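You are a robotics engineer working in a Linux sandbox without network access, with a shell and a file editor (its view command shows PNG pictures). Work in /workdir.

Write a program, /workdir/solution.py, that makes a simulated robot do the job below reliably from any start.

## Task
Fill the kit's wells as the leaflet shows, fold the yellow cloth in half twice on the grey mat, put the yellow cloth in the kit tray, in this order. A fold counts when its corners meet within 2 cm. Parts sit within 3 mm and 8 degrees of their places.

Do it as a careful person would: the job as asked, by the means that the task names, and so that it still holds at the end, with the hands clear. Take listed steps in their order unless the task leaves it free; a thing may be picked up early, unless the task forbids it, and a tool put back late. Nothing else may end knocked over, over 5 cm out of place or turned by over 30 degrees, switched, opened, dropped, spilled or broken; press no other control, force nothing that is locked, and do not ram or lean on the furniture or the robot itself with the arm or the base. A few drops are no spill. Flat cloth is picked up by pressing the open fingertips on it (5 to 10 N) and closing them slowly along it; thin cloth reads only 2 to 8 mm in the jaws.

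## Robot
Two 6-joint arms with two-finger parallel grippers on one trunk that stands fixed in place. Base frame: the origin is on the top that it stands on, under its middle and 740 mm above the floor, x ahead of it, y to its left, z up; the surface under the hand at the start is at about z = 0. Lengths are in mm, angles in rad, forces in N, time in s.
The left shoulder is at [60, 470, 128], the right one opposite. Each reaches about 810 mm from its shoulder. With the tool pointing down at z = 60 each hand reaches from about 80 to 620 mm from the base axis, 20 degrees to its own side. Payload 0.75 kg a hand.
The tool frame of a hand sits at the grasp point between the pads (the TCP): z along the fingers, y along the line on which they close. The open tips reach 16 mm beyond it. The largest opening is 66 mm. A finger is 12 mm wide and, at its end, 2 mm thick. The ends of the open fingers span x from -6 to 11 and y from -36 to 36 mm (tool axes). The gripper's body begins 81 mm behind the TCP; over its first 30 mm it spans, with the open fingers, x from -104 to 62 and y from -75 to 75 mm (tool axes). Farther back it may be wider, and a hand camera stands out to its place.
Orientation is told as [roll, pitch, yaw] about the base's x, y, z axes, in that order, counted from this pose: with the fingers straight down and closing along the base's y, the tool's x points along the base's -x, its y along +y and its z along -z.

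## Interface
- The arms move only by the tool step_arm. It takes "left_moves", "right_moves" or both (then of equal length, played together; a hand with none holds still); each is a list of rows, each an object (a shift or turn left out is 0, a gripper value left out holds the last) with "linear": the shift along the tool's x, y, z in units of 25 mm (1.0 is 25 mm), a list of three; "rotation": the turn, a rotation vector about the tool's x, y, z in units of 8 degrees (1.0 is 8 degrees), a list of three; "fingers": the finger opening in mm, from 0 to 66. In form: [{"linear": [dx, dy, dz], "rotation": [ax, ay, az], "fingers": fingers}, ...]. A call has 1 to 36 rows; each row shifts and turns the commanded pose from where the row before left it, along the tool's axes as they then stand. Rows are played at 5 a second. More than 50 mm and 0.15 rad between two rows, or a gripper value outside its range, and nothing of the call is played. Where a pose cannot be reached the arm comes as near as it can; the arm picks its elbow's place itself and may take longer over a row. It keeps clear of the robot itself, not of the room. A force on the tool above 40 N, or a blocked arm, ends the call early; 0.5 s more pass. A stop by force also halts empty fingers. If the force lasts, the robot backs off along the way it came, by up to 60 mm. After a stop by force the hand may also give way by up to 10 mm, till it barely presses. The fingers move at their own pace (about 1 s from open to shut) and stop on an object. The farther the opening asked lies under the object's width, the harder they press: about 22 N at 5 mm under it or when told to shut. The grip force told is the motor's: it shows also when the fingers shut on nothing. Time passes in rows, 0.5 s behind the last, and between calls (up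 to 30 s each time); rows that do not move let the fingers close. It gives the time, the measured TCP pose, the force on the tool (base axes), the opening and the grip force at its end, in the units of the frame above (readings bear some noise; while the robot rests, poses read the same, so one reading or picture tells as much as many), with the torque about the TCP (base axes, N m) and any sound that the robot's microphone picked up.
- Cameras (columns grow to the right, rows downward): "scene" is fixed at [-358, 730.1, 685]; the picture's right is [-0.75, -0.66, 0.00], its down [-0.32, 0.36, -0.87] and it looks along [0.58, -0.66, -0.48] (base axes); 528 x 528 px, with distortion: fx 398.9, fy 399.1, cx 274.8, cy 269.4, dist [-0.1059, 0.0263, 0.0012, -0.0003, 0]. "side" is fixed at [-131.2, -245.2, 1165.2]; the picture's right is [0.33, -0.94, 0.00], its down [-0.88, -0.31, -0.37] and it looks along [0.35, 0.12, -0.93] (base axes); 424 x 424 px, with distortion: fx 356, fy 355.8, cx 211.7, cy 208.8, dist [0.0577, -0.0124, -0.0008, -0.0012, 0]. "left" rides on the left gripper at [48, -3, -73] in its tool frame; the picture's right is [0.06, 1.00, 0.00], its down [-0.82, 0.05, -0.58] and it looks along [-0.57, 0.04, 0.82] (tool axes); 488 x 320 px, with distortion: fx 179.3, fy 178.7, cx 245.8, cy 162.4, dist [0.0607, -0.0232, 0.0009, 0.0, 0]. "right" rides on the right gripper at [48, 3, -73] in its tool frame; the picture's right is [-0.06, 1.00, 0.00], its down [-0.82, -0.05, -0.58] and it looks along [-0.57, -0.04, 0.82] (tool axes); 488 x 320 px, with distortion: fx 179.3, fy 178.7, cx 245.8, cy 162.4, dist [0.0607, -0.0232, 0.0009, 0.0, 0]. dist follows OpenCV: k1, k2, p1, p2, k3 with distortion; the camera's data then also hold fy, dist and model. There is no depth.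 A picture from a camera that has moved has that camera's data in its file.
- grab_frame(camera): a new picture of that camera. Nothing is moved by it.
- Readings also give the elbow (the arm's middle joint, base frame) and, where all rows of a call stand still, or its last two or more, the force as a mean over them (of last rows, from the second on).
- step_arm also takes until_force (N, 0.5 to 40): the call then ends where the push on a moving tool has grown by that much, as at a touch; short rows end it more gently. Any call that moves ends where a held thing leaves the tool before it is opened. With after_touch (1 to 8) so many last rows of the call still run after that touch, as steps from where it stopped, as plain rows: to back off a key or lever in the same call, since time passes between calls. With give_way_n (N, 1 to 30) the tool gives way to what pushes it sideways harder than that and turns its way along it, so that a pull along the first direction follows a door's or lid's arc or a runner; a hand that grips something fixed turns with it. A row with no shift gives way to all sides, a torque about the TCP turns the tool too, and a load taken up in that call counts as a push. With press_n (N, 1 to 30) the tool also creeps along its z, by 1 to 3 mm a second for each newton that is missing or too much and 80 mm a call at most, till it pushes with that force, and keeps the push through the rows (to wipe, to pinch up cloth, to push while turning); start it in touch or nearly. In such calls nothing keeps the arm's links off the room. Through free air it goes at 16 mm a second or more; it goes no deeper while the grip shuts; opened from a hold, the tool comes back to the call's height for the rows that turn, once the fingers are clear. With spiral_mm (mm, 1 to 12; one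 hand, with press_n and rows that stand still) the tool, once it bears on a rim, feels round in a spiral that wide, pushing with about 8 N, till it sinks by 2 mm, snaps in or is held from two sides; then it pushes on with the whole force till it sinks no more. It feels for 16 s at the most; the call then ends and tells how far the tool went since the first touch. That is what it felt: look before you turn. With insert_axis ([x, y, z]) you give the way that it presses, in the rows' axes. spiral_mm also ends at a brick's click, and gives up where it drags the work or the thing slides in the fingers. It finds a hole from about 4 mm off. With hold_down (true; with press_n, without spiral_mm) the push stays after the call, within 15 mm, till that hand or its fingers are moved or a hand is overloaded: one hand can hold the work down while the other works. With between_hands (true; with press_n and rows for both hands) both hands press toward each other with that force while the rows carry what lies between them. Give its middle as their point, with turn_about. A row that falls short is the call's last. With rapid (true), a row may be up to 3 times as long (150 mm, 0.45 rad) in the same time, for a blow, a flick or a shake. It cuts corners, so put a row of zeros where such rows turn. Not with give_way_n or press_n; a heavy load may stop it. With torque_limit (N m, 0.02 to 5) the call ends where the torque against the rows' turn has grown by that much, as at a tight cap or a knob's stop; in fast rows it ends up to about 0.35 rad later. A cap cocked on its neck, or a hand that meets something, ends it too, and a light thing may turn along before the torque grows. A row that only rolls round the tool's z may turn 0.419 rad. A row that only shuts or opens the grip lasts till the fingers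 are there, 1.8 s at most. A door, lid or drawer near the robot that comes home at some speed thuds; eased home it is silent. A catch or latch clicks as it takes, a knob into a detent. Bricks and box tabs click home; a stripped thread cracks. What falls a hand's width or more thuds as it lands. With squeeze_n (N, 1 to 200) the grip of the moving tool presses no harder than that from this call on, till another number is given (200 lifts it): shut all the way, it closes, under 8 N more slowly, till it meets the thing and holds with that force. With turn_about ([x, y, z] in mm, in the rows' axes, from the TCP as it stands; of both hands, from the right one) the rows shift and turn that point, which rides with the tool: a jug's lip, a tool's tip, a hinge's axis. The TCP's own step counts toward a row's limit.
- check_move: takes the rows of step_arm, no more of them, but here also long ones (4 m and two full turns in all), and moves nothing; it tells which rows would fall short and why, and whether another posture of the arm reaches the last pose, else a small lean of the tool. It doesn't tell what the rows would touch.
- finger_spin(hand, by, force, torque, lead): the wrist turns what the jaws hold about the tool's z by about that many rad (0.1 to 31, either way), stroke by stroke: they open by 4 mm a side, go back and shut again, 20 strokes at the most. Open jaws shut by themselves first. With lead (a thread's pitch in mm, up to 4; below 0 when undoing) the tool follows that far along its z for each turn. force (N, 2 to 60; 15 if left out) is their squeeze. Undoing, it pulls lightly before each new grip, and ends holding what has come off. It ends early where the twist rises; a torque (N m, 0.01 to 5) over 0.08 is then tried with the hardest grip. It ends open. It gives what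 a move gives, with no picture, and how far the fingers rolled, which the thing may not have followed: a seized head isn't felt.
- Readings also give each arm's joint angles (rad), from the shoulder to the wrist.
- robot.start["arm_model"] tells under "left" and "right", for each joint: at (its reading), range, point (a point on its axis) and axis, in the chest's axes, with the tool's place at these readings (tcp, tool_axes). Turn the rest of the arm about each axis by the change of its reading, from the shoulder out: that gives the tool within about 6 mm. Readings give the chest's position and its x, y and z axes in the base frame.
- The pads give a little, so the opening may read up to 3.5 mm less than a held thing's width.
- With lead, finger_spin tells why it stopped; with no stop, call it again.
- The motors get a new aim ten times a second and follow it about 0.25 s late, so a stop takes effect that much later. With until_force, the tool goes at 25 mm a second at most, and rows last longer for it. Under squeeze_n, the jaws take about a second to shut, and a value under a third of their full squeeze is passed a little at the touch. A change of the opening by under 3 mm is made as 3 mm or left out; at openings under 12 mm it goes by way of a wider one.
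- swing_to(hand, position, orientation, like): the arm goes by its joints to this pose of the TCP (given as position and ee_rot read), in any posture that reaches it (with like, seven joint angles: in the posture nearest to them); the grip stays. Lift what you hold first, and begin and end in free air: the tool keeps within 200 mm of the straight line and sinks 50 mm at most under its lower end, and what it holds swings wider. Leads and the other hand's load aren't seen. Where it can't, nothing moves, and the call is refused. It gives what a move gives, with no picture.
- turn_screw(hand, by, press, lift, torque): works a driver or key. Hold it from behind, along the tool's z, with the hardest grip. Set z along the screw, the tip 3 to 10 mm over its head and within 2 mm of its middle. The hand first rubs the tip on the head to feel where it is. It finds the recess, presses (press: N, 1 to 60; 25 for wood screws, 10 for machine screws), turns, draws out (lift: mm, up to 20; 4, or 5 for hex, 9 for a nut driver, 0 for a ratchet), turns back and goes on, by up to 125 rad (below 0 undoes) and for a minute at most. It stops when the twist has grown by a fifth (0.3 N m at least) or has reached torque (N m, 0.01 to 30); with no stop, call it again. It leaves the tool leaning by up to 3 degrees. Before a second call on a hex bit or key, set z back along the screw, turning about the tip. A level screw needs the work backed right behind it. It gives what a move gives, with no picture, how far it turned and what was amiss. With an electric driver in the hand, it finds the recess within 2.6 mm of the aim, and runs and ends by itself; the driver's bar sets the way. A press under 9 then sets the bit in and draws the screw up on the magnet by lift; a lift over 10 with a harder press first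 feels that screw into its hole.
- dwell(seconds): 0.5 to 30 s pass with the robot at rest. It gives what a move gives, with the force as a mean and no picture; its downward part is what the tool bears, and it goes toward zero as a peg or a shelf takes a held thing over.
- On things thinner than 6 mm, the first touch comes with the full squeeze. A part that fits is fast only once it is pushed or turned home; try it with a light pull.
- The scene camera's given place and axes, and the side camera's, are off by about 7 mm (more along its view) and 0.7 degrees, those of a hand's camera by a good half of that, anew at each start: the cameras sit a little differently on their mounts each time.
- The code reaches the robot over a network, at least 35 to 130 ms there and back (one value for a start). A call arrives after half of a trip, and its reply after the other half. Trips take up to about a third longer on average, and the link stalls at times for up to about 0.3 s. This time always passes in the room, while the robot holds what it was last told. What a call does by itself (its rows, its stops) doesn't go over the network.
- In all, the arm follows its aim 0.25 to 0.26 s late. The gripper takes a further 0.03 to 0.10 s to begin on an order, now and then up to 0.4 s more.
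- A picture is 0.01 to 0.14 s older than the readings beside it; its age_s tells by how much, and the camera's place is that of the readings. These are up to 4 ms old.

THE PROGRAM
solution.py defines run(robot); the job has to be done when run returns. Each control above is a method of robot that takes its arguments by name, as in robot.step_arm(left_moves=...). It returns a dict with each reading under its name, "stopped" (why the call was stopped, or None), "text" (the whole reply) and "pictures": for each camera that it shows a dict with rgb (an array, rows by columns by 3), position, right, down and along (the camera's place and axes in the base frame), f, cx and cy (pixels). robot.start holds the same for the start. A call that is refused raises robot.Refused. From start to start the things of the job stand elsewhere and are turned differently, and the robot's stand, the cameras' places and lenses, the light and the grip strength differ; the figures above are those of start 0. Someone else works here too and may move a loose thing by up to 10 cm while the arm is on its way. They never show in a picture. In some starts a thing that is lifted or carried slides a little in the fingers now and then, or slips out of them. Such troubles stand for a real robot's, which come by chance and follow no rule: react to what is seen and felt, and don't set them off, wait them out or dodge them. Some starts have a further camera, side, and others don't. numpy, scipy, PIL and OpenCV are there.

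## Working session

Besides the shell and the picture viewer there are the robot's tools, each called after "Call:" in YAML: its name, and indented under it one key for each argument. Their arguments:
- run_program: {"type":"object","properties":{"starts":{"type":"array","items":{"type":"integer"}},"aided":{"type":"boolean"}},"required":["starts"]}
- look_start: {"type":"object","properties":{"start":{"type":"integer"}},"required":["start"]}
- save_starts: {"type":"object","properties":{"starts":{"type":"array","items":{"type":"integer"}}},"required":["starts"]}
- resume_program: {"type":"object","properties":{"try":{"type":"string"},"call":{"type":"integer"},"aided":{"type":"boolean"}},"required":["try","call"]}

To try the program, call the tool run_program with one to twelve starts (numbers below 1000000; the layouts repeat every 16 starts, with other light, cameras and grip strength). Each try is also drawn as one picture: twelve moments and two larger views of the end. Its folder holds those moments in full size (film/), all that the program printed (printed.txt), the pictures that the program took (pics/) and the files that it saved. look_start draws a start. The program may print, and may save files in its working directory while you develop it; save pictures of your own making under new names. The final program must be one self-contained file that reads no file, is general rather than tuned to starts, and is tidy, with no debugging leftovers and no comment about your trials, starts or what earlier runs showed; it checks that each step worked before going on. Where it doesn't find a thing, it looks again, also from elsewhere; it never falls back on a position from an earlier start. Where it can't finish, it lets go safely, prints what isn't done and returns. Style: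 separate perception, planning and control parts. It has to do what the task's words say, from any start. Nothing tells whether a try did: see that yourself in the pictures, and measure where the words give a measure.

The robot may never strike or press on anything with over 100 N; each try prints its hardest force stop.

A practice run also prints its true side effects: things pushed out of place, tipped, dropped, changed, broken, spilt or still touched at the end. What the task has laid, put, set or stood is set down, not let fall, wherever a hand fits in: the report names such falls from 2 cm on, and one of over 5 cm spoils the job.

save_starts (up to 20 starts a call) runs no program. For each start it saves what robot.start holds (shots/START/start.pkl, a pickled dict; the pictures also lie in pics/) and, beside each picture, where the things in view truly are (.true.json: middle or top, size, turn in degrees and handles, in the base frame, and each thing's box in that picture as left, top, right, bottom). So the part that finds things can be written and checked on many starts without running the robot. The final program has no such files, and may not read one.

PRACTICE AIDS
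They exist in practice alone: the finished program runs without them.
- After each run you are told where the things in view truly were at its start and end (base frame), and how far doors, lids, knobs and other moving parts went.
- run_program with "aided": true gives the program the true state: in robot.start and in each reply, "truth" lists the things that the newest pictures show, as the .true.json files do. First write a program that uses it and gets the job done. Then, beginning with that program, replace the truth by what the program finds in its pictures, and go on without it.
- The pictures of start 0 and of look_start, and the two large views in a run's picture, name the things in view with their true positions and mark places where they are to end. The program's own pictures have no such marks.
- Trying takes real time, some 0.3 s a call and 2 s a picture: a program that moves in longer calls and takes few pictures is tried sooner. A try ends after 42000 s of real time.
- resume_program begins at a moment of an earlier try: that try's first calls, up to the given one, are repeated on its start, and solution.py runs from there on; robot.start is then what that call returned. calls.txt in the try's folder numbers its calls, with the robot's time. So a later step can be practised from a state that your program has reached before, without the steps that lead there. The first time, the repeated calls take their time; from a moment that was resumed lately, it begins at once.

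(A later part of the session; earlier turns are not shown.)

```bash
cd /workdir && cat src/60_control.py src/80_job.py src/82_kit.py
```

```text
# ======================================================================================
# Control: moving the hands
# ======================================================================================

ROW_SHIFT, ROW_TURN, MOST_ROWS = 25.0, 8 * DEG, 36
OTHER = {"left": "right", "right": "left"}


class Hand:
    """One arm as it is driven: where it is, and what it has been told.

    The joints stop short of their aim by their friction and hang below it by the arm's weight, so
    the pose that is commanded leads the wanted one by both.
    """

    PLAY = np.array([4.5, 8, 8, 0.5, 1, 5]) * 1e-3
    GIVE = np.array([0, 2.2, 3.2, 13, 13, 0]) * 1e-6

    def __init__(self, name, start):
        self.name = name
        self.arm = Arm(start["arm_model"][name], np.array(start["chest position"]))
        self.take(start)
        self.arm.mount = self.read.inverse() * View(start["pictures"][name]).read_pose
        self.command = self.read
        self.lead, self.bias = np.zeros(6), np.zeros(6)
        self.aim, self.push = self.joints, 0.0

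    def take(self, reply):
        roll, pitch, yaw = reply[self.name + "_ee_rot"]
        self.read = tool_pose(reply[self.name + "_position"], yaw, pitch, roll)
        self.joints = self.arm.read_joints(self.read)
        self.gap = reply[self.name + "_finger_gap"]
        self.force = np.array(reply[self.name + "_wrist_force"])

    @property
    def pose(self):
        """Where the tool truly is."""
        return self.arm.true_pose(self.joints)

    @property
    def goal(self):
        """Where the tool was last meant to be."""
        return self.arm.true_pose(self.aim)

    @property
    def surfaces(self):
        return self.arm.surfaces(self.joints, hand_points(self.gap))

    def sag(self, q):
        return np.array([0, 0.002 + 0.018 * self.arm.levers(q)[0], 0.010, 0, 0, 0])

    def give(self, q):
        """How far the joints give way to the force with which the fingertips are to push on the table."""
        if not self.push:
            return 0
        heights = np.array([self.arm.read_pose(q + step)(TIP)[2] for step in 1e-3 * np.eye(6)]) - self.arm.read_pose(q)(TIP)[2]
        return self.GIVE * self.push * heights * 1e3

    def row_to(self, q):
        """The row that brings the joints from their last aim to q, or as far toward it as a row can."""
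        self.lead = np.clip(self.lead + 5 * (q - self.aim), -self.PLAY, self.PLAY)
        self.aim = q
        step = self.command.inverse() * self.arm.read_pose(self.arm.within_reach(q + self.lead + self.bias - self.sag(q) - self.give(q)))
        shift, turn = step.p, rotation_vector(step.R)
        share = 1 / max(norm(shift) / 49.5, norm(turn) / 0.148, 1)
        self.command = self.command * Pose(share * shift, rotation(share * turn))
        return {"linear": (share * shift / ROW_SHIFT).tolist(), "rotation": (share * turn / ROW_TURN).tolist()}

    def restart(self, command):
        """Goes on from where the joints are, the robot's commanded pose being this one."""
        self.command, self.aim = command, self.joints
        self.lead, self.bias = np.zeros(6), np.zeros(6)

    def go_on(self):
        """Goes on after the robot has made the pose in which it rests its commanded one."""
        self.command, self.aim, self.bias = self.read, self.joints, self.sag(self.joints)

    def accept(self):
        """Takes the place where the joints have come to rest as their aim, without moving them."""
        self.bias = self.arm.read_joints(self.command) - self.joints - self.lead + self.sag(self.joints)
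        self.aim = self.joints


class Driver:
    """Plays paths of true tool poses on the robot and takes pictures."""

    def __init__(self, robot):
        self.robot = robot
        self.hands = {name: Hand(name, robot.start) for name in ("left", "right")}
        self.arms = {name: hand.arm for name, hand in self.hands.items()}
        self.fixed_cameras = [name for name in robot.start["pictures"] if name not in self.hands]

    def take(self, reply):
        for hand in self.hands.values():
            hand.take(reply)
        return reply

    def look(self, camera):
        view = View(self.robot.grab_frame(camera=camera)["pictures"][camera])
        if camera in self.hands:
            hand = self.hands[camera]
            view.hand, view.gap = camera, hand.gap
            view.joints = hand.arm.read_joints(view.read_pose * hand.arm.mount.inverse())
            view.pose = hand.arm.true_pose(view.joints) * hand.arm.true_mount()
            view.hide_fingers(hand.arm.true_mount())
            view.hide_small(self.hands[OTHER[camera]].surfaces[0], 16)
        return view

    def synchronise(self, name):
        """Makes the commanded pose known again, by a swing to where the hand is."""
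        hand = self.hands[name]
        hand.restart(hand.arm.read_pose(hand.arm.within_reach(hand.joints - hand.sag(hand.joints))))
        angles = Rotation.from_matrix(hand.command.R @ POINTING_DOWN).as_euler("xyz")
        try:
            self.take(self.robot.swing_to(hand=name, position=hand.command.p.tolist(), orientation=angles.tolist()))
        except self.robot.Refused:
            LOG("refused sync")

    def play(self, paths, gaps=None, **options):
        """Plays lists of joint angles, one for each row, and gives why that was stopped, if it was.

        gaps gives a hand's opening, or a list of openings for the rows.
        """
        count = max(len(path) for path in paths.values())
        for first in range(0, count, MOST_ROWS):
            moves, commanded = {}, {}
            for name, path in paths.items():
                hand, rows = self.hands[name], []
                commanded[name] = [hand.command]
                for index in range(first, min(first + MOST_ROWS, count)):
                    rows.append(hand.row_to(path[min(index, len(path) - 1)]))
                    commanded[name].append(hand.command)
                    if gaps and name in gaps:
                        openings = np.atleast_1d(gaps[name])
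                        rows[-1]["fingers"] = float(np.clip(openings[min(index, len(openings) - 1)], 0, FULL_GAP))
                moves[name + "_moves"] = rows
            reply = self.take(self.robot.step_arm(**moves, **options))
            stopped = reply["stopped"]
            if stopped:
                for name in paths:
                    hand = self.hands[name]
                    if "on the row's line" in stopped:
                        hand.restart(nearest_on_path(commanded[name], hand.read.p))
                    else:
                        hand.go_on()
                return stopped
            short = [name for name in paths if any(key.startswith(name + " hand out of reach") for key in reply)]
            for name in short:
                LOG("SHORT", [v for k, v in reply.items() if "out of reach" in k])
                self.synchronise(name)
            if short:
                return "out of reach"
        return None

    def move(self, routes, speed=200.0, gaps=None, rest=0, **options):
        """Moves hands together along straight lines through poses, and waits rest rows."""
        routes = {name: [self.hands[name].goal] + (route if isinstance(route, list) else [route]) for name, route in routes.items()}
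        paths = joint_paths(self.arms, routes, speed)
        return self.play({name: path + path[-1:] * rest for name, path in paths.items()}, gaps, **options)

    def swing(self, scene, name, pose, gap):
        """Takes a hand that stands free to a pose, keeping clear of all things and of the other arm."""
        hand = self.hands[name]
        rows = free_swing(hand.arm, scene, hand.aim, hand.arm.joints(pose), hand_points(max(gap, hand.gap)), self.hands[OTHER[name]].surfaces)
        return self.play({name: rows}, {name: gap})

    def settle(self, goals, point=TIP, tolerance=0.6, tries=3, upright=0.3):
        """Corrects hands that stand free near their goals till a point of the tool is within tolerance; its height counts by upright."""
        for _ in range(tries):
            off = {}
            for name, goal in goals.items():
                self.hands[name].accept()
                miss = self.hands[name].pose(point) - goal(point)
                if norm(miss * [1, 1, upright]) > tolerance:
                    off[name] = goal if upright else goal.shifted(np.clip(miss[2], -3, 3) * Z)
            if not off:
                return
            self.move(off, speed=20)

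    def grip(self, gaps, **options):
        """Opens or shuts fingers where the hands stand."""
        self.take(self.robot.step_arm(**{name + "_moves": [{"fingers": float(gap)}] for name, gap in gaps.items()}, **options))

    def shut_slowly(self, names):
        """Shuts hands in small steps where they stand."""
        first = max(self.hands[name].gap for name in names)
        rows = [{"fingers": float(gap)} for gap in np.r_[np.linspace(first, 13, 2 + int(first / 7))[1:], 0]]
        if self.take(self.robot.step_arm(**{name + "_moves": rows for name in names}))["stopped"]:
            for name in names:
                self.hands[name].go_on()
            self.slide_fingers(dict.fromkeys(names, 0), 0)

    def slide_fingers(self, sides, gap, **options):
        """Opens or shuts hands slowly, moving each so that its finger on one side (1 or -1, along y) stays put, or rises to keep the other up."""
        hands = {name: self.hands[name] for name in sides}
        starts = {name: (hand.goal, hand.gap) for name, hand in hands.items()}

        def pose_at(name, opening):
            start, first = starts[name]
            shift = sides[name] * (first - opening) / 2 * start.R[:, 1]
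            return start.shifted(shift + max(-2 * shift[2], 0) * (opening > first) * Z)

        for _ in range(4):
            ends = {name: np.maximum([hand.gap, gap], 13) for name, hand in hands.items()}
            count = 2 + int(max(np.ptp(pair) for pair in ends.values()) / 5.5)
            openings = {name: np.r_[np.linspace(*ends[name], count)[int(hand.gap > 13):], gap, gap] for name, hand in hands.items()}
            paths = {name: [hand.arm.joints(pose_at(name, opening)) for opening in openings[name]] for name, hand in hands.items()}
            if not self.play(paths, openings, **options):
                return

    def press(self, names, force):
        """Pushes fingertips that have just been set on the table down with a force."""
        for name in names:
            hand = self.hands[name]
            hand.aim, hand.push = hand.arm.joints(hand.goal.shifted(np.clip(hand.pose(TIP)[2] - 1, 0, 3) * Z)), force
        self.play({name: [self.hands[name].aim] * 2 for name in names})

    def relax(self):
        for hand in self.hands.values():
            hand.push = 0.0


class Worker:
    """Moves one hand about among the things on the table."""

    def __init__(self, driver, scene, name):
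        self.driver, self.scene, self.name = driver, scene, name
        self.hand = driver.hands[name]
        self.load = np.zeros((0, 3))

    def move(self, route, gap=None, **options):
        return self.driver.move({self.name: route}, gaps=None if gap is None else {self.name: gap}, **options)

    def travel(self, goal, gap=None, without=()):
        """Brings the hand over all things to the goal, or as near above it as there is room."""
        body = np.r_[hand_points(gap or self.hand.gap), hand_points(self.hand.gap), self.load]
        route = route_over(self.hand.arm, self.scene, self.hand.goal, goal, body, 14, without)
        if route[0].p[2] > self.hand.goal.p[2] + 3:
            self.move(route[0], speed=120)
        return self.move(route[1:], gap)

    def look_round(self, spots, gap=None, without=()):
        """Views of these spots of the table, each from two sides and from above all parts."""
        views = []
        for spot in spots:
            for pose in lookouts(self.hand.arm, spot):
                self.travel(pose, gap, without)
                views.append(self.driver.look(self.name))
        return views


# ======================================================================================
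# The job
# ======================================================================================

# Poses from which the hands look the table over, high above all on it: x, y, z, yaw and pitch in degrees.
SURVEY = [{"left": (270, 300, 300, -30, 10), "right": (230, -270, 300, 0, 15)},
          {"left": (340, 330, 240, 10, 20), "right": (330, -400, 250, -10, 20)},
          {"left": (290, 260, 190, -50, -10), "right": (330, -330, 200, 55, 10)},
          {"left": (240, 230, 260, -90, 5), "right": (230, -290, 165, 90, 5)},
          {"left": (250, 240, 170, -150, 10), "right": (250, -170, 165, 115, 15)},
          {"left": (290, 200, 190, -115, -15), "right": (270, -100, 230, 60, 10)},
          {"left": (280, 70, 170, -95, -10), "right": (230, -230, 165, 30, 15)},
          {"left": (170, 70, 200, -60, -5), "right": (190, -300, 190, -15, -15)}]


def survey(driver):
    """Looks the table over with both hands and calibrates them; gives the scene and the views."""
    for name in driver.hands:
        driver.synchronise(name)
    driver.move({name: Pose(at_height(hand.pose.p - 30 * X, max(hand.pose.p[2], 280)), hand.pose.R) for name, hand in driver.hands.items()},
                gaps=dict.fromkeys(driver.hands, FULL_GAP))
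    views, mounts = [], {name: [] for name in driver.hands}
    for stop in SURVEY:
        driver.move({name: tool_pose(spot[:3], spot[3] * DEG, spot[4] * DEG) for name, spot in stop.items()}, rest=1)
        for name in stop:
            views.append(driver.look(name))
            mounts[name].append(driver.hands[name].read.inverse() * views[-1].read_pose)
    for name, arm in driver.arms.items():
        arm.mount = Pose(np.mean([m.p for m in mounts[name]], 0), Rotation.from_matrix([m.R for m in mounts[name]]).mean().as_matrix())
    for view in views:
        arm = driver.arms[view.hand]
        view.joints = arm.read_joints(view.read_pose * arm.mount.inverse())
    return calibrate(driver.arms, views), views


# ======================================================================================
# The job: filling the wells
# ======================================================================================

class Kit(Worker):
    """Puts the parts into their wells with the right hand."""

    def __init__(self, driver, scene):
        super().__init__(driver, scene, "right")

    def fill(self, part):
        for _ in range(6):
            grasp, seat = plan_transfer(self.hand.arm, self.scene, part)
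            hold = self.pick(part, grasp)
            if hold and self.insert(part, hold, self.scene.tray.inverse() * seat):
                return
            self.find_again(part)
        raise Unfinished(f"the {part.name} is not in its well")

    def find_again(self, part):
        """Looks for a part near where it was, then all over the table."""
        self.load = np.zeros((0, 3))
        last = self.scene.parts.pop(part).p
        self.move(Pose(at_height(self.hand.goal.p, max(self.hand.goal.p[2], 140)), self.hand.goal.R), speed=120)
        views = []
        for spots in ([last], SEARCH_SPOTS[:2], SEARCH_SPOTS[2:]):
            views += self.look_round(spots, FULL_GAP)
            pose = search_part(views, part, self.scene)
            LOG("again", part.name, pose and pose.p)
            if pose:
                self.scene.parts[part] = pose
                return
        raise Unfinished(f"the {part.name} can't be found")

    def aim_at(self, part, grasp):
        """Looks at the part, and gives the grasp moved to where it stands; None if it is gone."""
        pose = fit_resting_part([self.driver.look("right")], part, self.scene.parts[part])
        if pose is None:
            return None
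        shift, self.scene.parts[part] = pose.p - self.scene.parts[part].p, pose
        LOG("aim", part.name, shift)
        return grasp.shifted(shift)

    def pick(self, part, grasp):
        """Grasps a standing part; gives its pose in the tool frame, or None."""
        self.travel(grasp.shifted((part.height - part.grip_height + 20) * Z), open_gap(part))
        grasp = self.aim_at(part, grasp)
        if grasp is None:
            return None
        self.driver.settle({"right": grasp.shifted((self.hand.goal.p[2] - grasp.p[2]) * Z)}, tolerance=2.5)
        if self.move(grasp, speed=70):
            return None
        grasp = self.aim_at(part, grasp)
        if grasp is None:
            return None
        self.driver.settle({"right": grasp}, tolerance=1.1)
        hold = self.hand.pose.inverse() * placed(*self.scene.parts[part].p[:2], grasp.facing)
        self.driver.grip({"right": 0})
        LOG("gripped", self.hand.gap, hold(part.grip_height * Z))
        if abs(self.hand.gap + 3 - 2 * part.radius_at(part.grip_height)) > 9:
            self.driver.grip({"right": open_gap(part)})
            return None
        return hold.shifted(-hold(part.grip_height * Z)[1] * Y)

    def insert(self, part, hold, seat):
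        """Carries the held part to its seat, given in the tray's frame, and lets go there; tells if it is in."""
        driver, scene, hand = self.driver, self.scene, self.hand
        above = seat.shifted((FOAM_TOP + 13 - TRAY_FLOOR) * Z)
        lookout = above.shifted(-66 * X * (part.mark == "black"))
        self.load = hold(part.rings(np.linspace(0, part.height, 6)))
        route = lowest_route(hand.arm, scene, hand.goal.shifted(8 * Z), scene.tray * above * hold.inverse(),
                             np.r_[hand_points(hand.gap), self.load], 10, [part])
        self.move(route[0], speed=60) or self.move(route[1:] + [scene.tray * lookout * hold.inverse()], speed=130)
        for attempt in range(8):
            scene.parts[part] = hand.pose * hold
            hold = hand.gap > 1.5 and self.line_up(part, hold, above)
            if not hold:
                return False
            self.lower(scene.tray * seat * hold.inverse())
            foot = (scene.tray * seat).inverse()((hand.pose * hold).p)
            LOG("down", foot, hand.force, hand.gap)
            if foot[2] < 6:
                break
            self.move([scene.tray * pose * hold.inverse() for pose in (above, lookout)], speed=40)
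        else:
            raise Unfinished("jam")
        driver.grip({"right": release_gap(part)})
        self.load = np.zeros((0, 3))
        scene.parts[part] = scene.tray * seat
        self.move(hand.goal.shifted((part.height - part.grip_height + 22) * Z), speed=100)
        return True

    def line_up(self, part, hold, above):
        """Measures the held part and the tray, and sets the part's foot over its well; gives how it is held."""
        view = self.driver.look("right")
        seen = fit_held_part(view, part, self.hand.pose, hold)
        if seen is None:
            return None
        LOG("held", seen.p - hold.p, rotation_vector(seen.R @ hold.R.T) / DEG, self.hand.gap)
        hold = seen
        for other, pose in {**self.scene.parts, part: self.hand.pose * hold}.items():
            view.hide(pose(other.rings(other.heights)))
        tray = fit_tray(view, self.scene.tray)
        if tray is None:
            raise Unfinished("no tray")
        LOG("tray", tray.p - self.scene.tray.p)
        self.scene.tray = tray
        goal = tray * above * hold.inverse()
        if norm(goal.p - self.hand.pose.p) > 4:
            self.move(goal, speed=70)
        self.driver.settle({"right": goal}, hold.p, 1.2, 2)
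        LOG("lined", self.hand.pose(hold.p) - goal(hold.p))
        return hold

    def lower(self, seated):
        """Lowers the held part into its well, in steps that are each aimed anew till it is at the rim."""
        rim = FOAM_TOP - TRAY_FLOOR
        for height in (rim + 8, rim + 4):
            self.hand.accept()
            self.move(seated.shifted(height * Z), speed=20)
            LOG("step", self.hand.pose(TIP) - seated(TIP))
        self.hand.accept()
        self.move([seated.shifted((rim + 1) * Z), seated.shifted(-6 * Z)], speed=22, until_force=5)
```

```bash
cd /workdir && cat exps/033.py dev/cl.py dev/dry.py dev/mock.py dev/story.py dev/pulls.py dev/build.py dev/harness.py
```

```text
import sys; sys.path.insert(0,'/workdir/dev')
from cl import *
def body(r,first=parts_first):
    d,scene,views=first(r)
    c=Cloth(d,scene,views); look=c.look; del views
    def capped(*a,**kw):
        look(*a,**kw)
        if r.time>CAP and r.stage=='open': raise TimeUp
    c.look=capped
    try:
        c.look(c.outline.centre,130)
        for trial in range(3):
            r.stage='open'; sw=c.flatten()
            if not sw: continue
            r.say('FLAT'); r.stage='fold1'
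            if not c.lay(sw,'fold1',0.7,0.8,0,6): c.look(c.outline.centre,150); continue
            c.look_behind(sw); measures(r,c,'RESULT1',laid_of(sw))
            r.stage='fold2'
            for _ in range(2):
                sw=plan_second_fold(c.arms,scene,c.outline)
                if c.lay(sw,'fold2',0.7,0.8,0,P_.press2): break
                c.look(c.outline.centre,90)
            else: return
            c.look_behind(sw); measures(r,c,'RESULT2',laid_of(sw))
            if apart(r)[-1]>60: return
            r.stage='stow'
            for _ in range(2):
                sw=plan_stow(c.arms,scene,c.outline)
                if c.lay(sw,'stow',0.7,1.5,1,P_.stow_press): break
                c.look(c.outline.centre,90)
            else: return
            c.look_behind(sw); measures(r,c,'RESULT3',laid_of(sw)); return
    except TimeUp: r.say('time up')
CAP=480
run=harnessed(body)
"""cloth experiment helpers"""
import os,re,pickle
from harness import *
from prog import *
START=int(re.search(r'start(\d+)',os.getcwd()).group(1)) if 'start' in os.getcwd() else 0
def ints(a): return np.round(a).astype(int).tolist()
def truth(r,d,tag=None):
    d.look('scene'); C=r.off(r.corners()); t=r.truth['yellow cloth']
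    if tag: r.say(tag,ints(C),'sides',ints(norm(C-np.roll(C,1,0))),t['lies_open'],t['top_z'])
    return C
def hooks(r,d):
    r.keep.update(looks=[],snaps=[]); r.stage='heap'
    def which(c):
        dist=norm((r.off(r.corners())-c.tip)[:,:2]); return f'c{dist.argmin()}@{dist.min():.0f} m{c.merit:.2f}'
    def looked(c,n):
        idx=[i for i,x in enumerate(r.calls) if x['name']=='grab_frame'][-n]; C=r.off(r.corners()); t=r.truth['yellow cloth']; s,sk,st=c.outline.shape(X)
        r.keep['looks'].append((r.stage,idx,len(r.calls))); D=norm(C[:,None]-C)[np.triu_indices(4,1)]
        r.say('LOOK',r.stage,n,ints(C),ints(np.sort(D)),t['lies_open'],t['top_z'],'| seen',round(c.outline.area/900),ints(s),round(sk/DEG),round(st),'MB',__import__('resource').getrusage(0).ru_maxrss//1024)
    def snap(tag,frame=None,names=('left','right')):
        n0=len(r.calls); [d.look(n) for n in names or (('left','right') if tag in('fold2 hang','fold2 pinch') else ())+('scene',)]; r.keep['snaps'].append((tag,n0,len(r.calls)))
        if frame: r.say(tag,ints(frame.inverse()(r.off(r.corners()))),[ints(frame.inverse()(h.pose(TIP))) for h in d.hands.values()],[h.gap for h in d.hands.values()])
    P.WHICH,P.LOOKED,P.SNAP=which,looked,snap
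def parts_first(r):
    d=Driver(r); scene,views=survey(d)
    tc=r.truth['kit tray']['centre']; r.off=scene.tray*placed(tc[0],tc[1],0).inverse()
    r.keep.update(arms=d.arms,scene=scene,off=r.off); say=P.LOG; P.LOG=lambda *a: r.say(*a) if a[0] in('again','SHORT') else None
    for part in PARTS: scene.parts[part]=search_part(views,part,scene) or Pose(r.off(at_height(r.truth[part.name]['centre'],0)))
    d.move({'left':PARKS['left']})
    k=Kit(d,scene)
    try:
        for part in PARTS: k.fill(part)
    except Unfinished as e: r.say('PARTS FAILED',e); d.grip({'right':66}); k.load=np.zeros((0,3)); k.move(k.hand.goal.shifted(120*Z))
    k.travel(PARKS['right'],66); P.LOG=say; hooks(r,d)
    return d,scene,views
def resumed(r,run):
    from an import load
    L=load(run); k=L['keep']
    class R: start=L['calls'][0]['reply']
    d=Driver(R()); d.robot=r
    for n,h in d.hands.items(): h.arm=d.arms[n]=k['arms'][n]
    d.take(r.dwell(seconds=.5))
    for n in d.hands: d.synchronise(n)
    r.off=k['off']; r.keep.update(arms=d.arms,scene=k['scene'],off=r.off); r.keep['first']=L['calls'][0]; hooks(r,d)
    return d,k['scene'],[d.look('left')]
def apart(r):
    C=r.corners(); return np.sort(norm(C[:,None]-C)[np.triu_indices(4,1)])
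class TimeUp(BaseException): pass
def stack(r,tag,frame=None):
    C=r.off(r.corners()); r.say(tag,ints(apart(r)),ints((C-C.mean(0)*[1,1,0])),'flat',round(max(norm((C[:,None]-C)[...,:2]).ravel())))
    return apart(r)[-1]
def measures(r,c,tag,laid):
    s,sk,st=c.outline.shape(laid.R[:,0]); q=c.outline.quad(laid.R[:,0]); C=laid.inverse()(r.off(r.corners()))
    r.say(tag,'pairs',ints(apart(r)),'C',ints(C),'sides',np.round(s,1).tolist(),round(sk/DEG,1),round(st,1),'quad',ints(laid.inverse()(q)[:,:2]))
def laid_of(sw):
    end,way=(np.mean([s.poses[i](TIP) for s in sw.values()],0) for i in (-1,-2)); return placed(*end[:2],bearing(end-way))
import sys; sys.path.insert(0,'/workdir/dev')
from mock import *
import time
np.set_printoptions(precision=1,suppress=True,linewidth=200)
P.LOG=lambda *a: a[0] in ('touch','pinched','landed','slid') or print('   ',*[str(x).replace('array','') for x in a])
S=pickle.load(open('/workdir/dev/scenes.pkl','rb'))
for k in map(int,sys.argv[1:]):
    arms,sc=S[k]; sc.parts={p:sc.tray*p.well for p in PARTS}; m=Mock(pickle.load(open(f'/workdir/shots/{k}/start.pkl','rb'))); d=Driver(m); t=time.time()
    for n,h in d.hands.items(): h.arm=d.arms[n]=arms[n]
    d.move(PARKS); c=Cloth(d,sc,[d.look('left')]); nxt=[]
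    def look(spot,spread,name='left'):
        c.grips.park(OTHER[name])
        for pose in cloth_lookouts(c.arms[name],spot,spread): d.swing(sc,name,pose,66)
        c.outline=nxt.pop(0)
    c.look=look; sq=c.square
    c.outline=outline_of(sq*Pose([-75,-70,0]),70,70); nxt+=[outline_of(sq*Pose([0,50,0]),140,110),outline_of(sq*Pose([-15,0,0]),125,148),outline_of(sq*Pose([-15,0,0]),130,148),outline_of(sq*Pose([-25,-20,0])*placed(0,0,.3),148,148)]
    sw=c.flatten(); print(k,'flat',m.t)
    def laid_of(sw):
        end,way=(np.mean([s.poses[i](TIP) for s in sw.values()],0) for i in (-1,-2)); return placed(*end[:2],bearing(end-way))
    laid=laid_of(sw); nxt.append(outline_of(laid*Pose(-54*X),74,148)); print(c.lay(sw,'f1',.7,.8,0,6)); c.look_behind(sw)
    sw=plan_second_fold(c.arms,sc,c.outline); laid=laid_of(sw); nxt.append(outline_of(laid*Pose(-50*X),74,74)); print(c.lay(sw,'f2',.7,.8,0,6)); c.look_behind(sw)
    sw=plan_stow(c.arms,sc,c.outline); nxt.append(c.outline); print(c.lay(sw,'st',.7,1.5,1,5)); c.look_behind(sw); print(m.t,time.time()-t)
"""kinematic stand-in for the robot, to find exceptions without a sim"""
import sys,pickle,copy; sys.path.insert(0,'/workdir/dev')
import numpy as np
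import prog as P
from prog import *
class Mock:
    class Refused(Exception): pass
    def __init__(s,start):
        s.start=start; s.t=0; s.pose={}; s.gap={}; s.mount={}
        for n in ('left','right'):
            r,p,y=start[n+'_ee_rot']; s.pose[n]=tool_pose(start[n+'_position'],y,p,r); s.gap[n]=66.; s.mount[n]=s.pose[n].inverse()*View(start['pictures'][n]).read_pose
    def reply(s):
        d=dict(time=s.t,stopped=None,text='')
        for n,p in s.pose.items():
            d.update({n+'_position':p.p.tolist(),n+'_ee_rot':Rotation.from_matrix(p.R@POINTING_DOWN).as_euler('xyz').tolist(),n+'_finger_gap':max(s.gap[n],5.),n+'_wrist_force':[0,0,0]})
        return d
    def step_arm(s,**kw):
        for n in s.pose:
            rows=kw.get(n+'_moves',[]); assert len(rows)<=36
            for row in rows:
                l,a=np.array(row.get('linear',[0,0,0.]))*25,np.array(row.get('rotation',[0,0,0.]))*8*DEG; assert norm(l)<=50 and norm(a)<=.15
                s.pose[n]=s.pose[n]*Pose(l,rotation(a)); s.gap[n]=row.get('fingers',s.gap[n])
        s.t+=.5+.2*max(len(kw.get(n+'_moves',[])) for n in s.pose); return s.reply()
    def swing_to(s,hand,position,orientation): s.pose[hand]=tool_pose(position,*orientation[::-1]); return s.reply()
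    def dwell(s,seconds): return s.reply()
    def grab_frame(s,camera):
        pic=dict(s.start['pictures'][camera])
        if camera in s.pose:
            c=s.pose[camera]*s.mount[camera]; pic.update(position=c.p.tolist(),right=c.R[:,0].tolist(),down=c.R[:,1].tolist(),along=c.R[:,2].tolist())
        return dict(s.reply(),pictures={camera:pic})
def outline_of(pose,hx,hy):
    o=Outline.__new__(Outline); o.origin=at_height(pose.p,1.5)-[400,400,0]; tips=pose([[-hx,-hy,0],[hx,-hy,0],[hx,hy,0],[-hx,hy,0]])
    o.mask=cv2.fillPoly(np.zeros((800,800),np.uint8),[np.int32(np.rint((tips-o.origin)[:,:2]))],1); c=cv2.findContours(o.mask,cv2.RETR_EXTERNAL,cv2.CHAIN_APPROX_NONE)[0][0]
    o.area=cv2.contourArea(c); o.centre=pose.p; o.points=o.origin*[1,1,0]+o.evened(c[::-1,0]); o.sure=np.ones(len(o.points),bool); o.has_moved=lambda v: False
    return o
import sys,re,glob
for f in sorted(x for a in sys.argv[1:] for x in glob.glob(f'/workdir/runs/{a}*/log.txt')):
    out=[]
    for l in open(f):
        l=l.strip(); m=re.match(r'\[(\d+) (\d+)s\] (.*)',l)
        if not m:
            if 'Error' in l: out.append(l[:120])
            continue
        t,b=m.group(2),m.group(3)
        if b.startswith('LOOK'):
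            m=re.search(r'\] ([\d.]+) ([\d.]+) \| seen (\d+) (\[.*?\]) (\d+) (\d+)',b)
            out.append(f'>{m.group(1)}'+(f' {m.group(4).replace(" ","")}k{m.group(5)}s{m.group(6)}' if int(m.group(3))>85 else '')+';')
        elif b.startswith('RESULT'): out.append('\n   '+t+' '+b.replace(', ',',')+'\n  ')
        elif b.startswith('SPREAD'): out.append(('SPREAD' if b.split()[1]=='1' else 'SHAKE')+'('+','.join(re.findall(r'c\d@\d+',b))+')')
        elif re.match('DRAG|STOP|SLIDE|UNROLL|HANG|MISS|HINDER|FLAT|time|PARTS|SHAKE|PULL|again',b): out.append(b.split()[0]+''.join(re.findall(r' c\d@\d+',b)))
    print(f.split('/')[3][9:]+':',' '.join(out))
"""offline: the pull that would be chosen on logged looks"""
import sys; sys.path.insert(0,'/workdir/dev')
from orth import *
import time
def look_of(spec):
    run,k=spec.split('/'); L,sc,vs=calibrated(run); off=L['keep']['off']; tag,a,b=L['keep']['looks'][int(k)]
    t=L['calls'][b-1]['truth']['yellow cloth']; C=off(np.array(t['own_corners']))
    return L['keep']['arms'],sc,Outline([v for v in vs if a<=v.index<b],sc,C.mean(0),400,2),C,t
def cached(spec,f='/tmp/looks.pkl',D={}):
    import os
    if not D and os.path.exists(f): D.update(pickle.load(open(f,'rb')))
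    if spec not in D:
        x=look_of(spec); o=x[2]; o.unseen=None; o.mask=np.packbits(o.mask,1); D[spec]=x; pickle.dump(D,open(f,'wb'))
    x=copy.deepcopy(D[spec]); x[2].mask=np.unpackbits(x[2].mask,1); return x
def px(p): return tuple(np.int32([(480-p[1])/2.5,(470-p[0])/2.5]))
if __name__=='__main__':
    ims=[];lab=[]
    for spec in sys.argv[1:]:
        arms,sc,o,C,t=cached(spec); sq=place_for_square(sc); im=np.zeros((200,240,3),np.uint8); P.WHICH=lambda c:''; got=[]; P.LOG=lambda *a: got.append(a)
        cv2.fillPoly(im,[np.int32([px(p) for p in o.points])],(110,100,30)); cv2.circle(im,px([0,0]),20,(90,90,90),-1)
        for pose,h in ((sc.leaflet,LEAFLET_HALF),(sc.tray,TRAY_RIM),(sc.mat,MAT_HALF)): cv2.polylines(im,[np.int32([px(p) for p in pose(np.array([[1,1,0],[1,-1,0],[-1,-1,0],[-1,1,0]])*h)])],True,(70,70,120))
        for j,c in enumerate(C): cv2.putText(im,str(j),px(c),0,.35,(255,60,60))
        for c in o.outer_corners(): cv2.circle(im,px(c.tip),2+int(4*c.merit),(0,255,0),1)
        t0=time.time(); kind,sw=next(plan_pulls(arms,sc,o,sq,np.full(3,1e3)) if not hasattr(P,'CHOSEN') else opening_moves(arms,sc,o,sq,[],P.CHOSEN),(None,None))
        for n,s in (sw or {}).items(): cv2.arrowedLine(im,px(s.poses[0](TIP)),px(s.poses[-1](TIP)),(255,255,255) if n=='left' else (0,200,255),1)
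        ims.append(im); lab.append(f'{spec[9:]} {t["lies_open"]} {time.time()-t0:.1f}s')
    sheet(ims,6,labels=lab)
import glob
open('/workdir/dev/prog.py','w').write(''.join(open(f).read() for f in sorted(glob.glob('/workdir/src/*.py')))+'\n\ndef LOG(*a): pass\nSNAP=LOOKED=WHICH=LOG\n')
import sys,pickle,time,traceback,shutil
sys.path.insert(0,'/workdir/dev')
import numpy as np
import prog as P
np.set_printoptions(precision=1,suppress=True,linewidth=200)
class Proxy:
    """records every call; keeps the truth; say() writes to log.txt"""
    def __init__(s,robot):
        s._r=robot; s.start=robot.start; s.Refused=robot.Refused; s.calls=[]; s.truth={}; s.t0=time.time(); s.time=0; s.f=open('log.txt','w'); s.keep={}; s.n=0; s.dump=open('log.pkl','wb')
        s._note('start',{},robot.start); shutil.copy('/workdir/dev/prog.py','prog_used.py')
    def _note(s,name,kw,r):
        for t in r.get('truth',[]) or []:
            if 'centre' in t and not(t['name']=='leaflet' and t['centre'][1]>500): s.truth[t['name']]=t
        s.time=r.get('time',s.time); s.last=r
        pickle.dump(dict(name=name,kw=kw,reply=dict(r),truth=dict(s.truth),time=s.time),s.dump); s.calls.append(dict(name=name))
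    def __getattr__(s,name):
        if name.startswith('_'): raise AttributeError(name)
        def call(**kw):
            r=getattr(s._r,name)(**kw); s.n+=1; s._note(name,kw,r)
            if r.get('stopped') and 'until_force' not in kw: s.say('STOP',r['stopped'][:150])
            return r
        return call
    def say(s,*a): print(f'[{s.n} {s.time:.0f}s]',*a,file=s.f,flush=True)
    def corners(s): return np.array(s.truth['yellow cloth']['own_corners'])
    def save(s): pickle.dump(dict(keep=s.keep),s.dump); s.dump.flush(); s.say('real',round(time.time()-s.t0))
def harnessed(body):
    def run(robot):
        r=Proxy(robot); P.LOG=r.say; P.ROBOT=r
        try: body(r)
        except BaseException: r.say(traceback.format_exc()); print(traceback.format_exc().splitlines()[-1][:80])
        finally: r.save()
    return run
```

```bash
cd /workdir && cat src/30_views.py src/35_scene.py
```

```text
# ======================================================================================
# Perception: pictures
# ======================================================================================

class View:
    """A picture with its lens and the best known pose of its camera."""

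    def __init__(self, picture):
        self.rgb = np.asarray(picture["rgb"], np.float32)
        self.focal = np.array([picture["f"], picture.get("fy", picture["f"])], float)
        self.centre = np.array([picture["cx"], picture["cy"]], float)
        self.distortion = np.array(picture.get("dist", np.zeros(5)), float)
        axes = Rotation.from_matrix(np.array([picture["right"], picture["down"], picture["along"]]).T)
        self.pose = self.read_pose = Pose(picture["position"], axes.as_matrix())
        self.hidden = np.zeros(self.rgb.shape[:2], np.uint8)
        self.hand = self.joints = self.gap = None
        self._colours = {}

    def project(self, points, pose=None):
        """Pixels of points; those behind the camera land far outside the picture."""
        local = (pose or self.pose).inverse()(points)
        depth = np.maximum(local[..., 2], 1e-3)
        x, y = local[..., 0] / depth, local[..., 1] / depth
        k1, k2, p1, p2, k3 = self.distortion
        bx, by = np.clip(x, -2, 2), np.clip(y, -2, 2)
        r2 = np.minimum(x * x + y * y, 3.2)
        gain = 1 + r2 * (k1 + r2 * (k2 + r2 * k3))
        return self.centre + self.focal * np.stack([x * gain + 2 * p1 * bx * by + p2 * (r2 + 2 * bx * bx),
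                                                    y * gain + p1 * (r2 + 2 * by * by) + 2 * p2 * bx * by], -1)

    def rays(self, pixels):
        scaled = (np.asarray(pixels, float).reshape(-1, 1, 2) - self.centre) / self.focal
        flat = cv2.undistortPoints(scaled, np.eye(3), self.distortion)[:, 0]
        return unit(np.c_[flat, np.ones(len(flat))] @ self.pose.R.T)

    def hide(self, points, pose=None, border=3):
        """Marks the outline of a convex thing as hiding what lies behind it."""
        pixels = np.clip(self.project(points, pose), -3000, 3000).astype(np.int32)
        hull = cv2.convexHull(pixels)
        cv2.fillConvexPoly(self.hidden, hull, 1)
        cv2.polylines(self.hidden, [hull], True, 1, 2 * border)

    def hide_small(self, points, radius):
        """Marks balls of this radius round the points as hiding what lies behind them."""
        depths = self.pose.inverse()(points)[:, 2]
        for pixel, depth in zip(self.project(points[depths > 30]), depths[depths > 30]):
            cv2.circle(self.hidden, tuple(np.clip(pixel, -999, 999).astype(int).tolist()), int(self.focal[0] * radius / depth) + 1, 1, -1)

    def hide_fingers(self, mount, border=3, least_x=-np.inf):
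        """Starts the hidden area anew with the hand's fingers, as far as they lie beyond least_x."""
        self.hidden = np.zeros_like(self.hidden)
        for side, piece in itertools.product((1, -1), np.maximum(FINGER_PIECES, [least_x, -np.inf, -np.inf])):
            self.hide((piece + self.gap / 2 * Y) * [1, side, 1], mount, border)

    def lookup(self, image, pixels):
        """The image's values at these pixels, and whether each is in the picture and not hidden."""
        height, width = self.hidden.shape
        u, v = np.rint(np.clip(pixels[..., 0], 0, width - 1)).astype(int), np.rint(np.clip(pixels[..., 1], 0, height - 1)).astype(int)
        seen = (u > 0) & (u < width - 1) & (v > 0) & (v < height - 1) & (self.hidden[v, u] == 0)
        return image[v, u], seen

    @property
    def balanced(self):
        """The picture with its colour cast and brightness taken out, the grey mat being 1."""
        if "balanced" not in self._colours:
            colours, seen = self.lookup(self.rgb, self.project(grid(range(0, 440, 15), range(-500, 380, 15), [0])))
            grey = seen & (np.ptp(colours, axis=1) < 0.25 * colours.max(1)) & (colours.mean(1) > 70)
            mat = np.median(colours[grey], 0) if grey.sum() > 20 else np.array([135, 135, 145])
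            self._colours["balanced"] = (self.rgb / mat).astype(np.float32)
        return self._colours["balanced"]

    @property
    def yellowness(self):
        """About 1 on the cloth and 0 on the mat, and in proportion where the two blend."""
        r, g, b = np.moveaxis(self.balanced, -1, 0)
        light = cv2.GaussianBlur((r + g + b) / 3, (0, 0), 1.5) + 0.1
        return cv2.GaussianBlur((g - b - 2 * np.maximum(r - g - 0.35 * light, 0) - 2 * np.maximum(g - r - 0.1 * light, 0)) / light, (0, 0), 0.5)

    def colour(self, name):
        """A map from -1 to 1 of how much each pixel is of the named colour; "not blue" and such work too."""
        if name.startswith("not "):
            return -self.colour(name[4:])
        if name not in self._colours:
            r, g, b = np.moveaxis(cv2.GaussianBlur(self.balanced, (0, 0), 0.7), -1, 0)
            light = (r + g + b) / 3
            tests = COLOURS[name](r / (light + 0.1), g / (light + 0.1), b / (light + 0.1), light)
            self._colours[name] = np.clip(np.min(tests, 0) / 0.08, -1, 1).astype(np.float32)
        return self._colours[name]


# Each colour is a list of tests that must be positive, on the shares of r, g and b and on the lightness.
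COLOURS = {
    "blue": lambda r, g, b, light: [b - r - 0.33, g - r - 0.08, b - g, light - 0.3],
    "wood": lambda r, g, b, light: [r - b - 0.22, 0.7 - (r - b), light - 0.75],
    "mat": lambda r, g, b, light: [0.16 - abs(r - b), 0.16 - abs(g - b), light - 0.62, 1.28 - light],
    "white": lambda r, g, b, light: [0.3 - abs(r - b), light - 1.28],
    "dark": lambda r, g, b, light: [0.3 - abs(r - b), 0.58 - light],
    "black": lambda r, g, b, light: [0.3 - abs(r - b), 0.3 * (0.45 - light)],
    "yellow": lambda r, g, b, light: [g - b - 0.45, 0.42 - (r - g), r - g + 0.1],
    "orange": lambda r, g, b, light: [r - g - 0.42, g - b - 0.12],
    "red": lambda r, g, b, light: [r - g - 0.35, 0.15 - abs(g - b)],
    "green": lambda r, g, b, light: [g - r - 0.25, g - b - 0.05],
    "purple": lambda r, g, b, light: [b - g - 0.28, r - g - 0.05],
}


def likeness(view, template, place):
    """How well a view agrees with a template, a list of (colour, points), for each of many places.

    place maps the template's points to an array of places by points by 3.
    """
    total = 0
    for colour, points in template:
        values, seen = view.lookup(view.colour(colour), view.project(place(points)))
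        total = total + (values * seen).sum(-1)
    return total


def likeness_on_table(views, template, places):
    """The same summed over views, for places given as rows of x, y and yaw."""
    forward = heading(places[:, 2])[:, None]
    left, origin = np.cross(Z, forward), (places * [1, 1, 0])[:, None]
    spread = {id(p): origin + p[:, :1] * forward + p[:, 1:2] * left + p[:, 2:] * Z for _, p in template}
    return sum(likeness(view, template, lambda points: spread[id(points)]) for view in views)


def search_table(views, template, xs, ys, yaws, tries=1):
    """The best place of a template: on a grid, then on a finer grid round each of the best few."""
    places, results = grid(xs, ys, yaws), []
    steps = np.array([axis[1] - axis[0] for axis in (xs, ys, yaws)])
    coarse = likeness_on_table(views, template, places)
    for _ in range(tries):
        best = places[coarse.argmax()]
        coarse[(abs(places - best) < 1.5 * steps).all(1)] = -np.inf
        near = best + steps * grid(*[np.linspace(-1, 1, 9)] * 3)
        scores = likeness_on_table(views, template, near)
        results.append((scores.max(), near[scores >= scores.max() - 0.02 * abs(scores.max())].mean(0)))
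    return placed(*max(results, key=lambda result: result[0])[1])


@dataclass
class Edge:
    """Points on an edge of a thing, each with the edge's direction and a direction out of the thing."""
    points: np.ndarray
    along: np.ndarray
    outward: np.ndarray

    @staticmethod
    def line(start, end, outward, count):
        points = np.linspace(start, end, count)
        return Edge(points, np.tile(unit(points[-1] - points[0]), (count, 1)), np.tile(outward, (count, 1)))

    @staticmethod
    def circle(centre, radius, angles):
        outward = heading(angles)
        return Edge(centre + radius * outward, np.cross(Z, outward), outward)

    @staticmethod
    def joined(edges):
        return Edge(*(np.concatenate([getattr(e, name) for e in edges]) for name in ("points", "along", "outward")))


@dataclass
class Sighting:
    """Where a view shows the points of an edge; only the offset across the edge is known."""
    points: np.ndarray
    pixels: np.ndarray
    across: np.ndarray

    def misses(self, view, camera):
        """Offsets in pixels, were the camera at this pose in the edge's own frame."""
        return ((view.project(self.points, camera) - self.pixels) * self.across).sum(1)

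    @staticmethod
    def joined(sightings):
        return Sighting(*(np.concatenate([getattr(s, name) for s in sightings]) for name in ("points", "pixels", "across")))


def sight(view, camera, edge, image, reach, least_step, use_hidden=False):
    """Finds, within reach pixels of each point of an edge, where the image falls most steeply outward.

    In an image with several channels any change of colour counts.
    """
    pixels = view.project(edge.points, camera)
    seen = view.lookup(view.hidden, pixels)[1] | use_hidden
    edge, pixels = Edge(edge.points[seen], edge.along[seen], edge.outward[seen]), pixels[seen]
    along = unit(view.project(edge.points + 0.1 * edge.along, camera) - pixels)
    across = along[:, ::-1] * [-1, 1]
    across *= np.sign(((view.project(edge.points + 0.1 * edge.outward, camera) - pixels) * across).sum(1))[:, None]
    offsets = np.arange(-reach - 0.75, reach + 0.76, 0.25)
    spots = (pixels[:, None, None] + offsets[:, None, None] * across[:, None, None]
             + np.array([-1, 0, 1])[:, None] * along[:, None, None])
    profile = np.stack([map_coordinates(channel, [spots[..., 1], spots[..., 0]], order=1, mode="nearest").mean(2)
                        for channel in np.moveaxis(np.atleast_3d(image), -1, 0)], -1)
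    step, offsets = profile[:, :-6] - profile[:, 6:], offsets[3:-3]
    step = step[..., 0] if image.ndim == 2 else norm(step)
    peak, height = step.argmax(1), step.max(1)
    weight = np.maximum(step - height[:, None] / 2, 0) * (abs(offsets - offsets[peak, None]) < 1.6) + 1e-9
    found = pixels + across * (weight @ offsets / weight.sum(1))[:, None]
    good = (height > least_step) & (peak > 0) & (peak < len(offsets) - 1) & (view.lookup(view.hidden, found)[1] | use_hidden)
    return Sighting(edge.points[good], found[good], across[good])


def track(views, sighter, place, spread, reaches):
    """Fits a thing's pose, place(unknowns), to its edges; gives it and the count of edge points that agree."""
    def misses(x):
        frame = place(x).inverse()
        return np.concatenate([seen.misses(view, frame * view.pose) for view, seen in zip(views, found)])

    x = np.zeros(len(spread))
    for reach in reaches:
        found = [sighter(view, place(x).inverse() * view.pose, reach) for view in views]
        x = robust_fit(misses, x, 0, np.array(spread, float), reach / 6, rounds=3)
    return place(x), int((abs(misses(x)) < 0.7).sum())


def on_table(pose):
    """The ways in which a thing can move on the table: along x, along y and in yaw."""
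    return lambda x: pose.nudged(np.array([x[0], x[1], 0, 0, 0, x[2]]))


# ======================================================================================
# Perception: tray, mat and leaflet, and the arms' calibration on them
# ======================================================================================

def outline(half, count):
    """Points round a level rectangle of these half sides, at the height half[2]."""
    run = np.linspace(-0.85, 0.85, count)
    return np.concatenate([grid([-1, 1], run, [1]), grid(run, [-1, 1], [1])]) * half


TRAY_TEMPLATE = [("blue", np.r_[grid(np.linspace(-120, 50, 4), [-112, -60, 60, 112], [15]), grid([-120, 50], [-20, 20], [15])]),
                 ("dark", grid([78, 124], np.linspace(-112, 112, 6), [FOAM_TOP])),
                 ("not blue", outline(TRAY_RIM + [16, 16, -15], 5))]
MAT_TEMPLATE = [("not wood", outline(MAT_HALF - [12, 12, 0], 12)), ("wood", outline(MAT_HALF + [12, 12, 0], 12))]


def leaflet_face(up, across):
    """Points in the plane of the leaflet's front, by share of its height and by y."""
    spots = grid(up, across)
    return np.c_[LEAFLET_HALF[0] * (spots[:, 0] - 1), spots[:, 1], LEAFLET_HEIGHT * spots[:, 0]]


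LEAFLET_TEMPLATE = [("white", np.r_[leaflet_face([0.03, 0.86], np.linspace(-200, 200, 9)),
                                    leaflet_face(np.linspace(0.1, 0.8, 6), [-204, 204])]),
                    ("not white", np.r_[grid([-LEAFLET_HALF[0] - 9], np.linspace(-200, 200, 12), [0]),
                                        leaflet_face(np.linspace(0.03, 0.3, 5), [-222, 222])])]


def tray_edges(eye):
    """The tray's edges that show from a point in its frame: those out of blue, and those out of black."""
    blue, black = [], []
    for axis, run in ((X, 112 * Y), (Y, 116 * X)):
        for outward in (axis, -axis):
            beyond = eye @ outward - TRAY_RIM @ axis
            if abs(beyond - 10) > 30:
                size = TRAY_RIM if beyond < 0 else TRAY_FOOT
                middle = (outward + Z) * size
                blue.append(Edge.line(middle - run, middle + run, outward, 32))
    for corner, other, inward in (((1, -1), (1, 1), -X), ((1, 1), (0.6, 1), -Y), ((1, -1), (0.6, -1), Y)):
        start, end = (np.r_[ends * TRAY_INSIDE, FOAM_TOP] for ends in (np.array(corner), np.array(other)))
        if (eye - start) @ inward < 0:
            start, end = at_height(start, TRAY_RIM[2]), at_height(end, TRAY_RIM[2])
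        blue.append(Edge.line(start + 10 * unit(end - start), end - 4 * unit(end - start), inward, int(norm(end - start) / 6)))
    middle = np.array([FOAM_FRONT, 0, FOAM_TOP if eye[0] > FOAM_FRONT else TRAY_FLOOR])
    blue.append(Edge.line(middle - 116 * Y, middle + 116 * Y, X, 36))
    angles = np.linspace(0, 2 * np.pi, 20, endpoint=False)
    for part in PARTS:
        centre = np.array([WELLS_X, part.well_y, FOAM_TOP])
        rim = centre + part.well_radius * heading(angles)
        on_floor = rim + (rim - eye) * (FOAM_TOP - TRAY_FLOOR) / (eye[2] - FOAM_TOP)
        beyond = norm((on_floor - centre)[:, :2]) - part.well_radius
        blue.append(Edge.circle(centre, part.well_radius, angles[beyond < -2.5]))
        black.append(Edge.circle(centre, part.well_radius, angles[beyond > 3.5]))
    return Edge.joined(blue), Edge.joined(black)


def sight_tray(view, camera, reach):
    blue, black = tray_edges(camera.p)
    return Sighting.joined([sight(view, camera, blue, view.rgb[..., 2] - view.rgb[..., 0], reach, 12),
                            sight(view, camera, black, -view.rgb.mean(2), min(reach, 3), 6)])


def sight_mat(view, camera, reach):
    edges = [Edge.line(outward * MAT_HALF - 0.95 * run * MAT_HALF, outward * MAT_HALF + 0.95 * run * MAT_HALF, outward, 40)
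             for outward, run in ((X, Y), (-X, Y), (Y, X), (-Y, X))]
    return sight(view, camera, Edge.joined(edges), view.rgb[..., 2] - view.rgb[..., 0], reach, 14)


def finger_edges(gap):
    edges = []
    for side in (1, -1):
        near, far, back, outer, flank = np.array([[9.1, 0, 16], [-0.9, 0, 16], [-15.1, 3.3, -30], [9.1, 1.5, 16], [14.8, 10.8, -10]]) * [1, side, 1] + side * gap / 2 * Y
        for start, end, outward, count in ((near, far, Z, 6), (far, back, -X, 12), (outer, flank, X + side * Y, 12)):
            edges.append(Edge.line(start + 0.15 * (end - start), end - 0.15 * (end - start), outward, count))
    return Edge.joined(edges)


def sight_fingers(views, mount):
    """The open fingers' outline in the median of a hand's views, where all else is blurred away."""
    view, grey = views[0], np.median([v.rgb.mean(2) for v in views], 0)
    edge = finger_edges(view.gap)
    shifts = grid(*[range(-12, 13)] * 3)
    inside, outside = (view.lookup(np.minimum(grey, 110), view.project(edge.points + sign * 1.5 * edge.outward - shifts[:, None], mount))[0]
                       for sign in (-1, 1))
    twist, spread = np.r_[shifts[(outside - inside).sum(1).argmax()], 0, 0, 0], Arm.ERROR_SPREAD[13:]
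    for reach in (5, 2.5):
        found = sight(view, mount.nudged(twist), edge, -grey, reach, 12, use_hidden=True)
        twist = robust_fit(lambda x: found.misses(view, mount.nudged(x)), twist, 0, spread, reach / 10)
    return found, twist


@dataclass
class Scene:
    """What is known of the things on the table."""
    tray: Pose = None
    mat: Pose = None
    leaflet: Pose = None
    parts: dict = field(default_factory=dict)


def turned_onto_mat(view, mat):
    """The view's pose, turned by up to some degrees so that the mat lies where the view shows it."""
    turns = grid(*[np.arange(-7, 7.1, 1) * DEG] * 3)
    matrices = Rotation.from_rotvec(turns).as_matrix()
    scores = likeness(view, MAT_TEMPLATE, lambda points: (mat(points) - view.pose.p) @ matrices + view.pose.p)
    scores = scores - 0.1 * (norm(turns) / DEG) ** 2
    return view.pose.nudged(np.r_[0, 0, 0, turns[scores > scores.max() - 1].mean(0)])


def adjust(arms, views, fingers, landmarks, reaches):
    """Fits the arms' errors and the poses of landmarks, given as {sighter: pose}, to all views at once.

    Sets the errors and the views' poses; gives the landmarks' poses and how many of their edge points agree.
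    """
    count = len(Arm.ERROR_SPREAD) * len(arms)
    spread = np.r_[np.tile(Arm.ERROR_SPREAD, len(arms)), [50, 50, 0.2] * len(landmarks)]
    x = np.r_[np.concatenate([arm.errors for arm in arms.values()]), np.zeros(3 * len(landmarks))]

    def unpack(x):
        errors = dict(zip(arms, x[:count].reshape(len(arms), -1)))
        cameras = [arms[v.hand].true_pose(v.joints, errors[v.hand]) * arms[v.hand].true_mount(errors[v.hand]) for v in views]
        return errors, cameras, [on_table(pose)(move) for pose, move in zip(landmarks.values(), x[count:].reshape(-1, 3))]

    def misses(x):
        errors, cameras, poses = unpack(x)
        result = [np.concatenate([seen.misses(view, pose.inverse() * camera) for seen, view, camera in zip(found, views, cameras)])
                  for found, pose in zip(sightings, poses)]
        return result + [2 * seen.misses(view, arms[view.hand].true_mount(errors[view.hand])) for view, seen in fingers]

    poses = list(landmarks.values())
    for reach in reaches:
        sightings = [[sighter(view, pose.inverse() * view.pose, reach) for view in views] for sighter, pose in zip(landmarks, poses)]
        x = robust_fit(lambda x: np.concatenate(misses(x)), x, 0, spread, reach / 6, rounds=3)
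        errors, _, poses = unpack(x)
        set_errors(arms, views, errors)
    return poses, int((abs(np.concatenate(misses(x)[:len(poses)])) < 0.7).sum())


def set_errors(arms, views, errors):
    """Gives the arms these errors, and their views the poses that follow."""
    for hand, arm in arms.items():
        arm.errors = errors[hand]
    for view in views:
        view.pose = arms[view.hand].true_pose(view.joints) * arms[view.hand].true_mount()
        view.hide_fingers(arms[view.hand].true_mount())


def calibrate(arms, views):
    """Finds mat, tray and leaflet in the hands' views, and the arms' errors with which all views agree; None if they don't."""
    fingers, first_errors, fits = [], {}, []
    for hand, arm in arms.items():
        own = [view for view in views if view.hand == hand]
        seen, twist = sight_fingers(own, arm.mount)
        fingers.append((own[0], seen))
        first_errors[hand] = np.r_[np.zeros(13), twist]
    set_errors(arms, views, first_errors)
    guess = search_table(views, MAT_TEMPLATE, np.arange(120, 420, 15), np.arange(-220, 100, 15), np.arange(-12, 13, 4) * DEG)
    for mat in (guess.shifted(shift * X) for shift in (0, 40, -40)):
        set_errors(arms, views, first_errors)
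        for view in views:
            view.pose = turned_onto_mat(view, mat)
        (mat,), agreeing = adjust(arms, views, fingers, {sight_mat: mat}, (12, 8, 4))
        fits.append((agreeing, mat, {hand: arm.errors for hand, arm in arms.items()}))
    LOG("mats", [(fit[0], round(fit[1].p[0])) for fit in fits])
    _, mat, errors = max(fits, key=lambda fit: fit[0])
    set_errors(arms, views, errors)
    (mat, tray), agreeing = adjust(arms, views, fingers, {sight_mat: mat, sight_tray: find_tray(views)}, (8, 5, 2.5))
    LOG("agreeing", agreeing)
    return Scene(tray, mat, find_leaflet(views)) if agreeing > 1500 else None


def find_leaflet(views):
    return search_table(views, LEAFLET_TEMPLATE, np.arange(380, 640, 12), np.arange(-320, 240, 16), np.arange(-15, 16, 5) * DEG)


def find_tray(views):
    return search_table(views, TRAY_TEMPLATE, np.arange(0, 420, 24), np.arange(-420, 330, 24), np.arange(-180, 180, 12) * DEG, tries=6)


def fit_tray(view, tray):
    """The tray's pose as a close view shows it, or None if it isn't about where it was."""
    pose, agreeing = track([view], sight_tray, on_table(tray), [3, 3, 0.01], (6, 3, 2))
    return pose if agreeing >= 20 else None
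```

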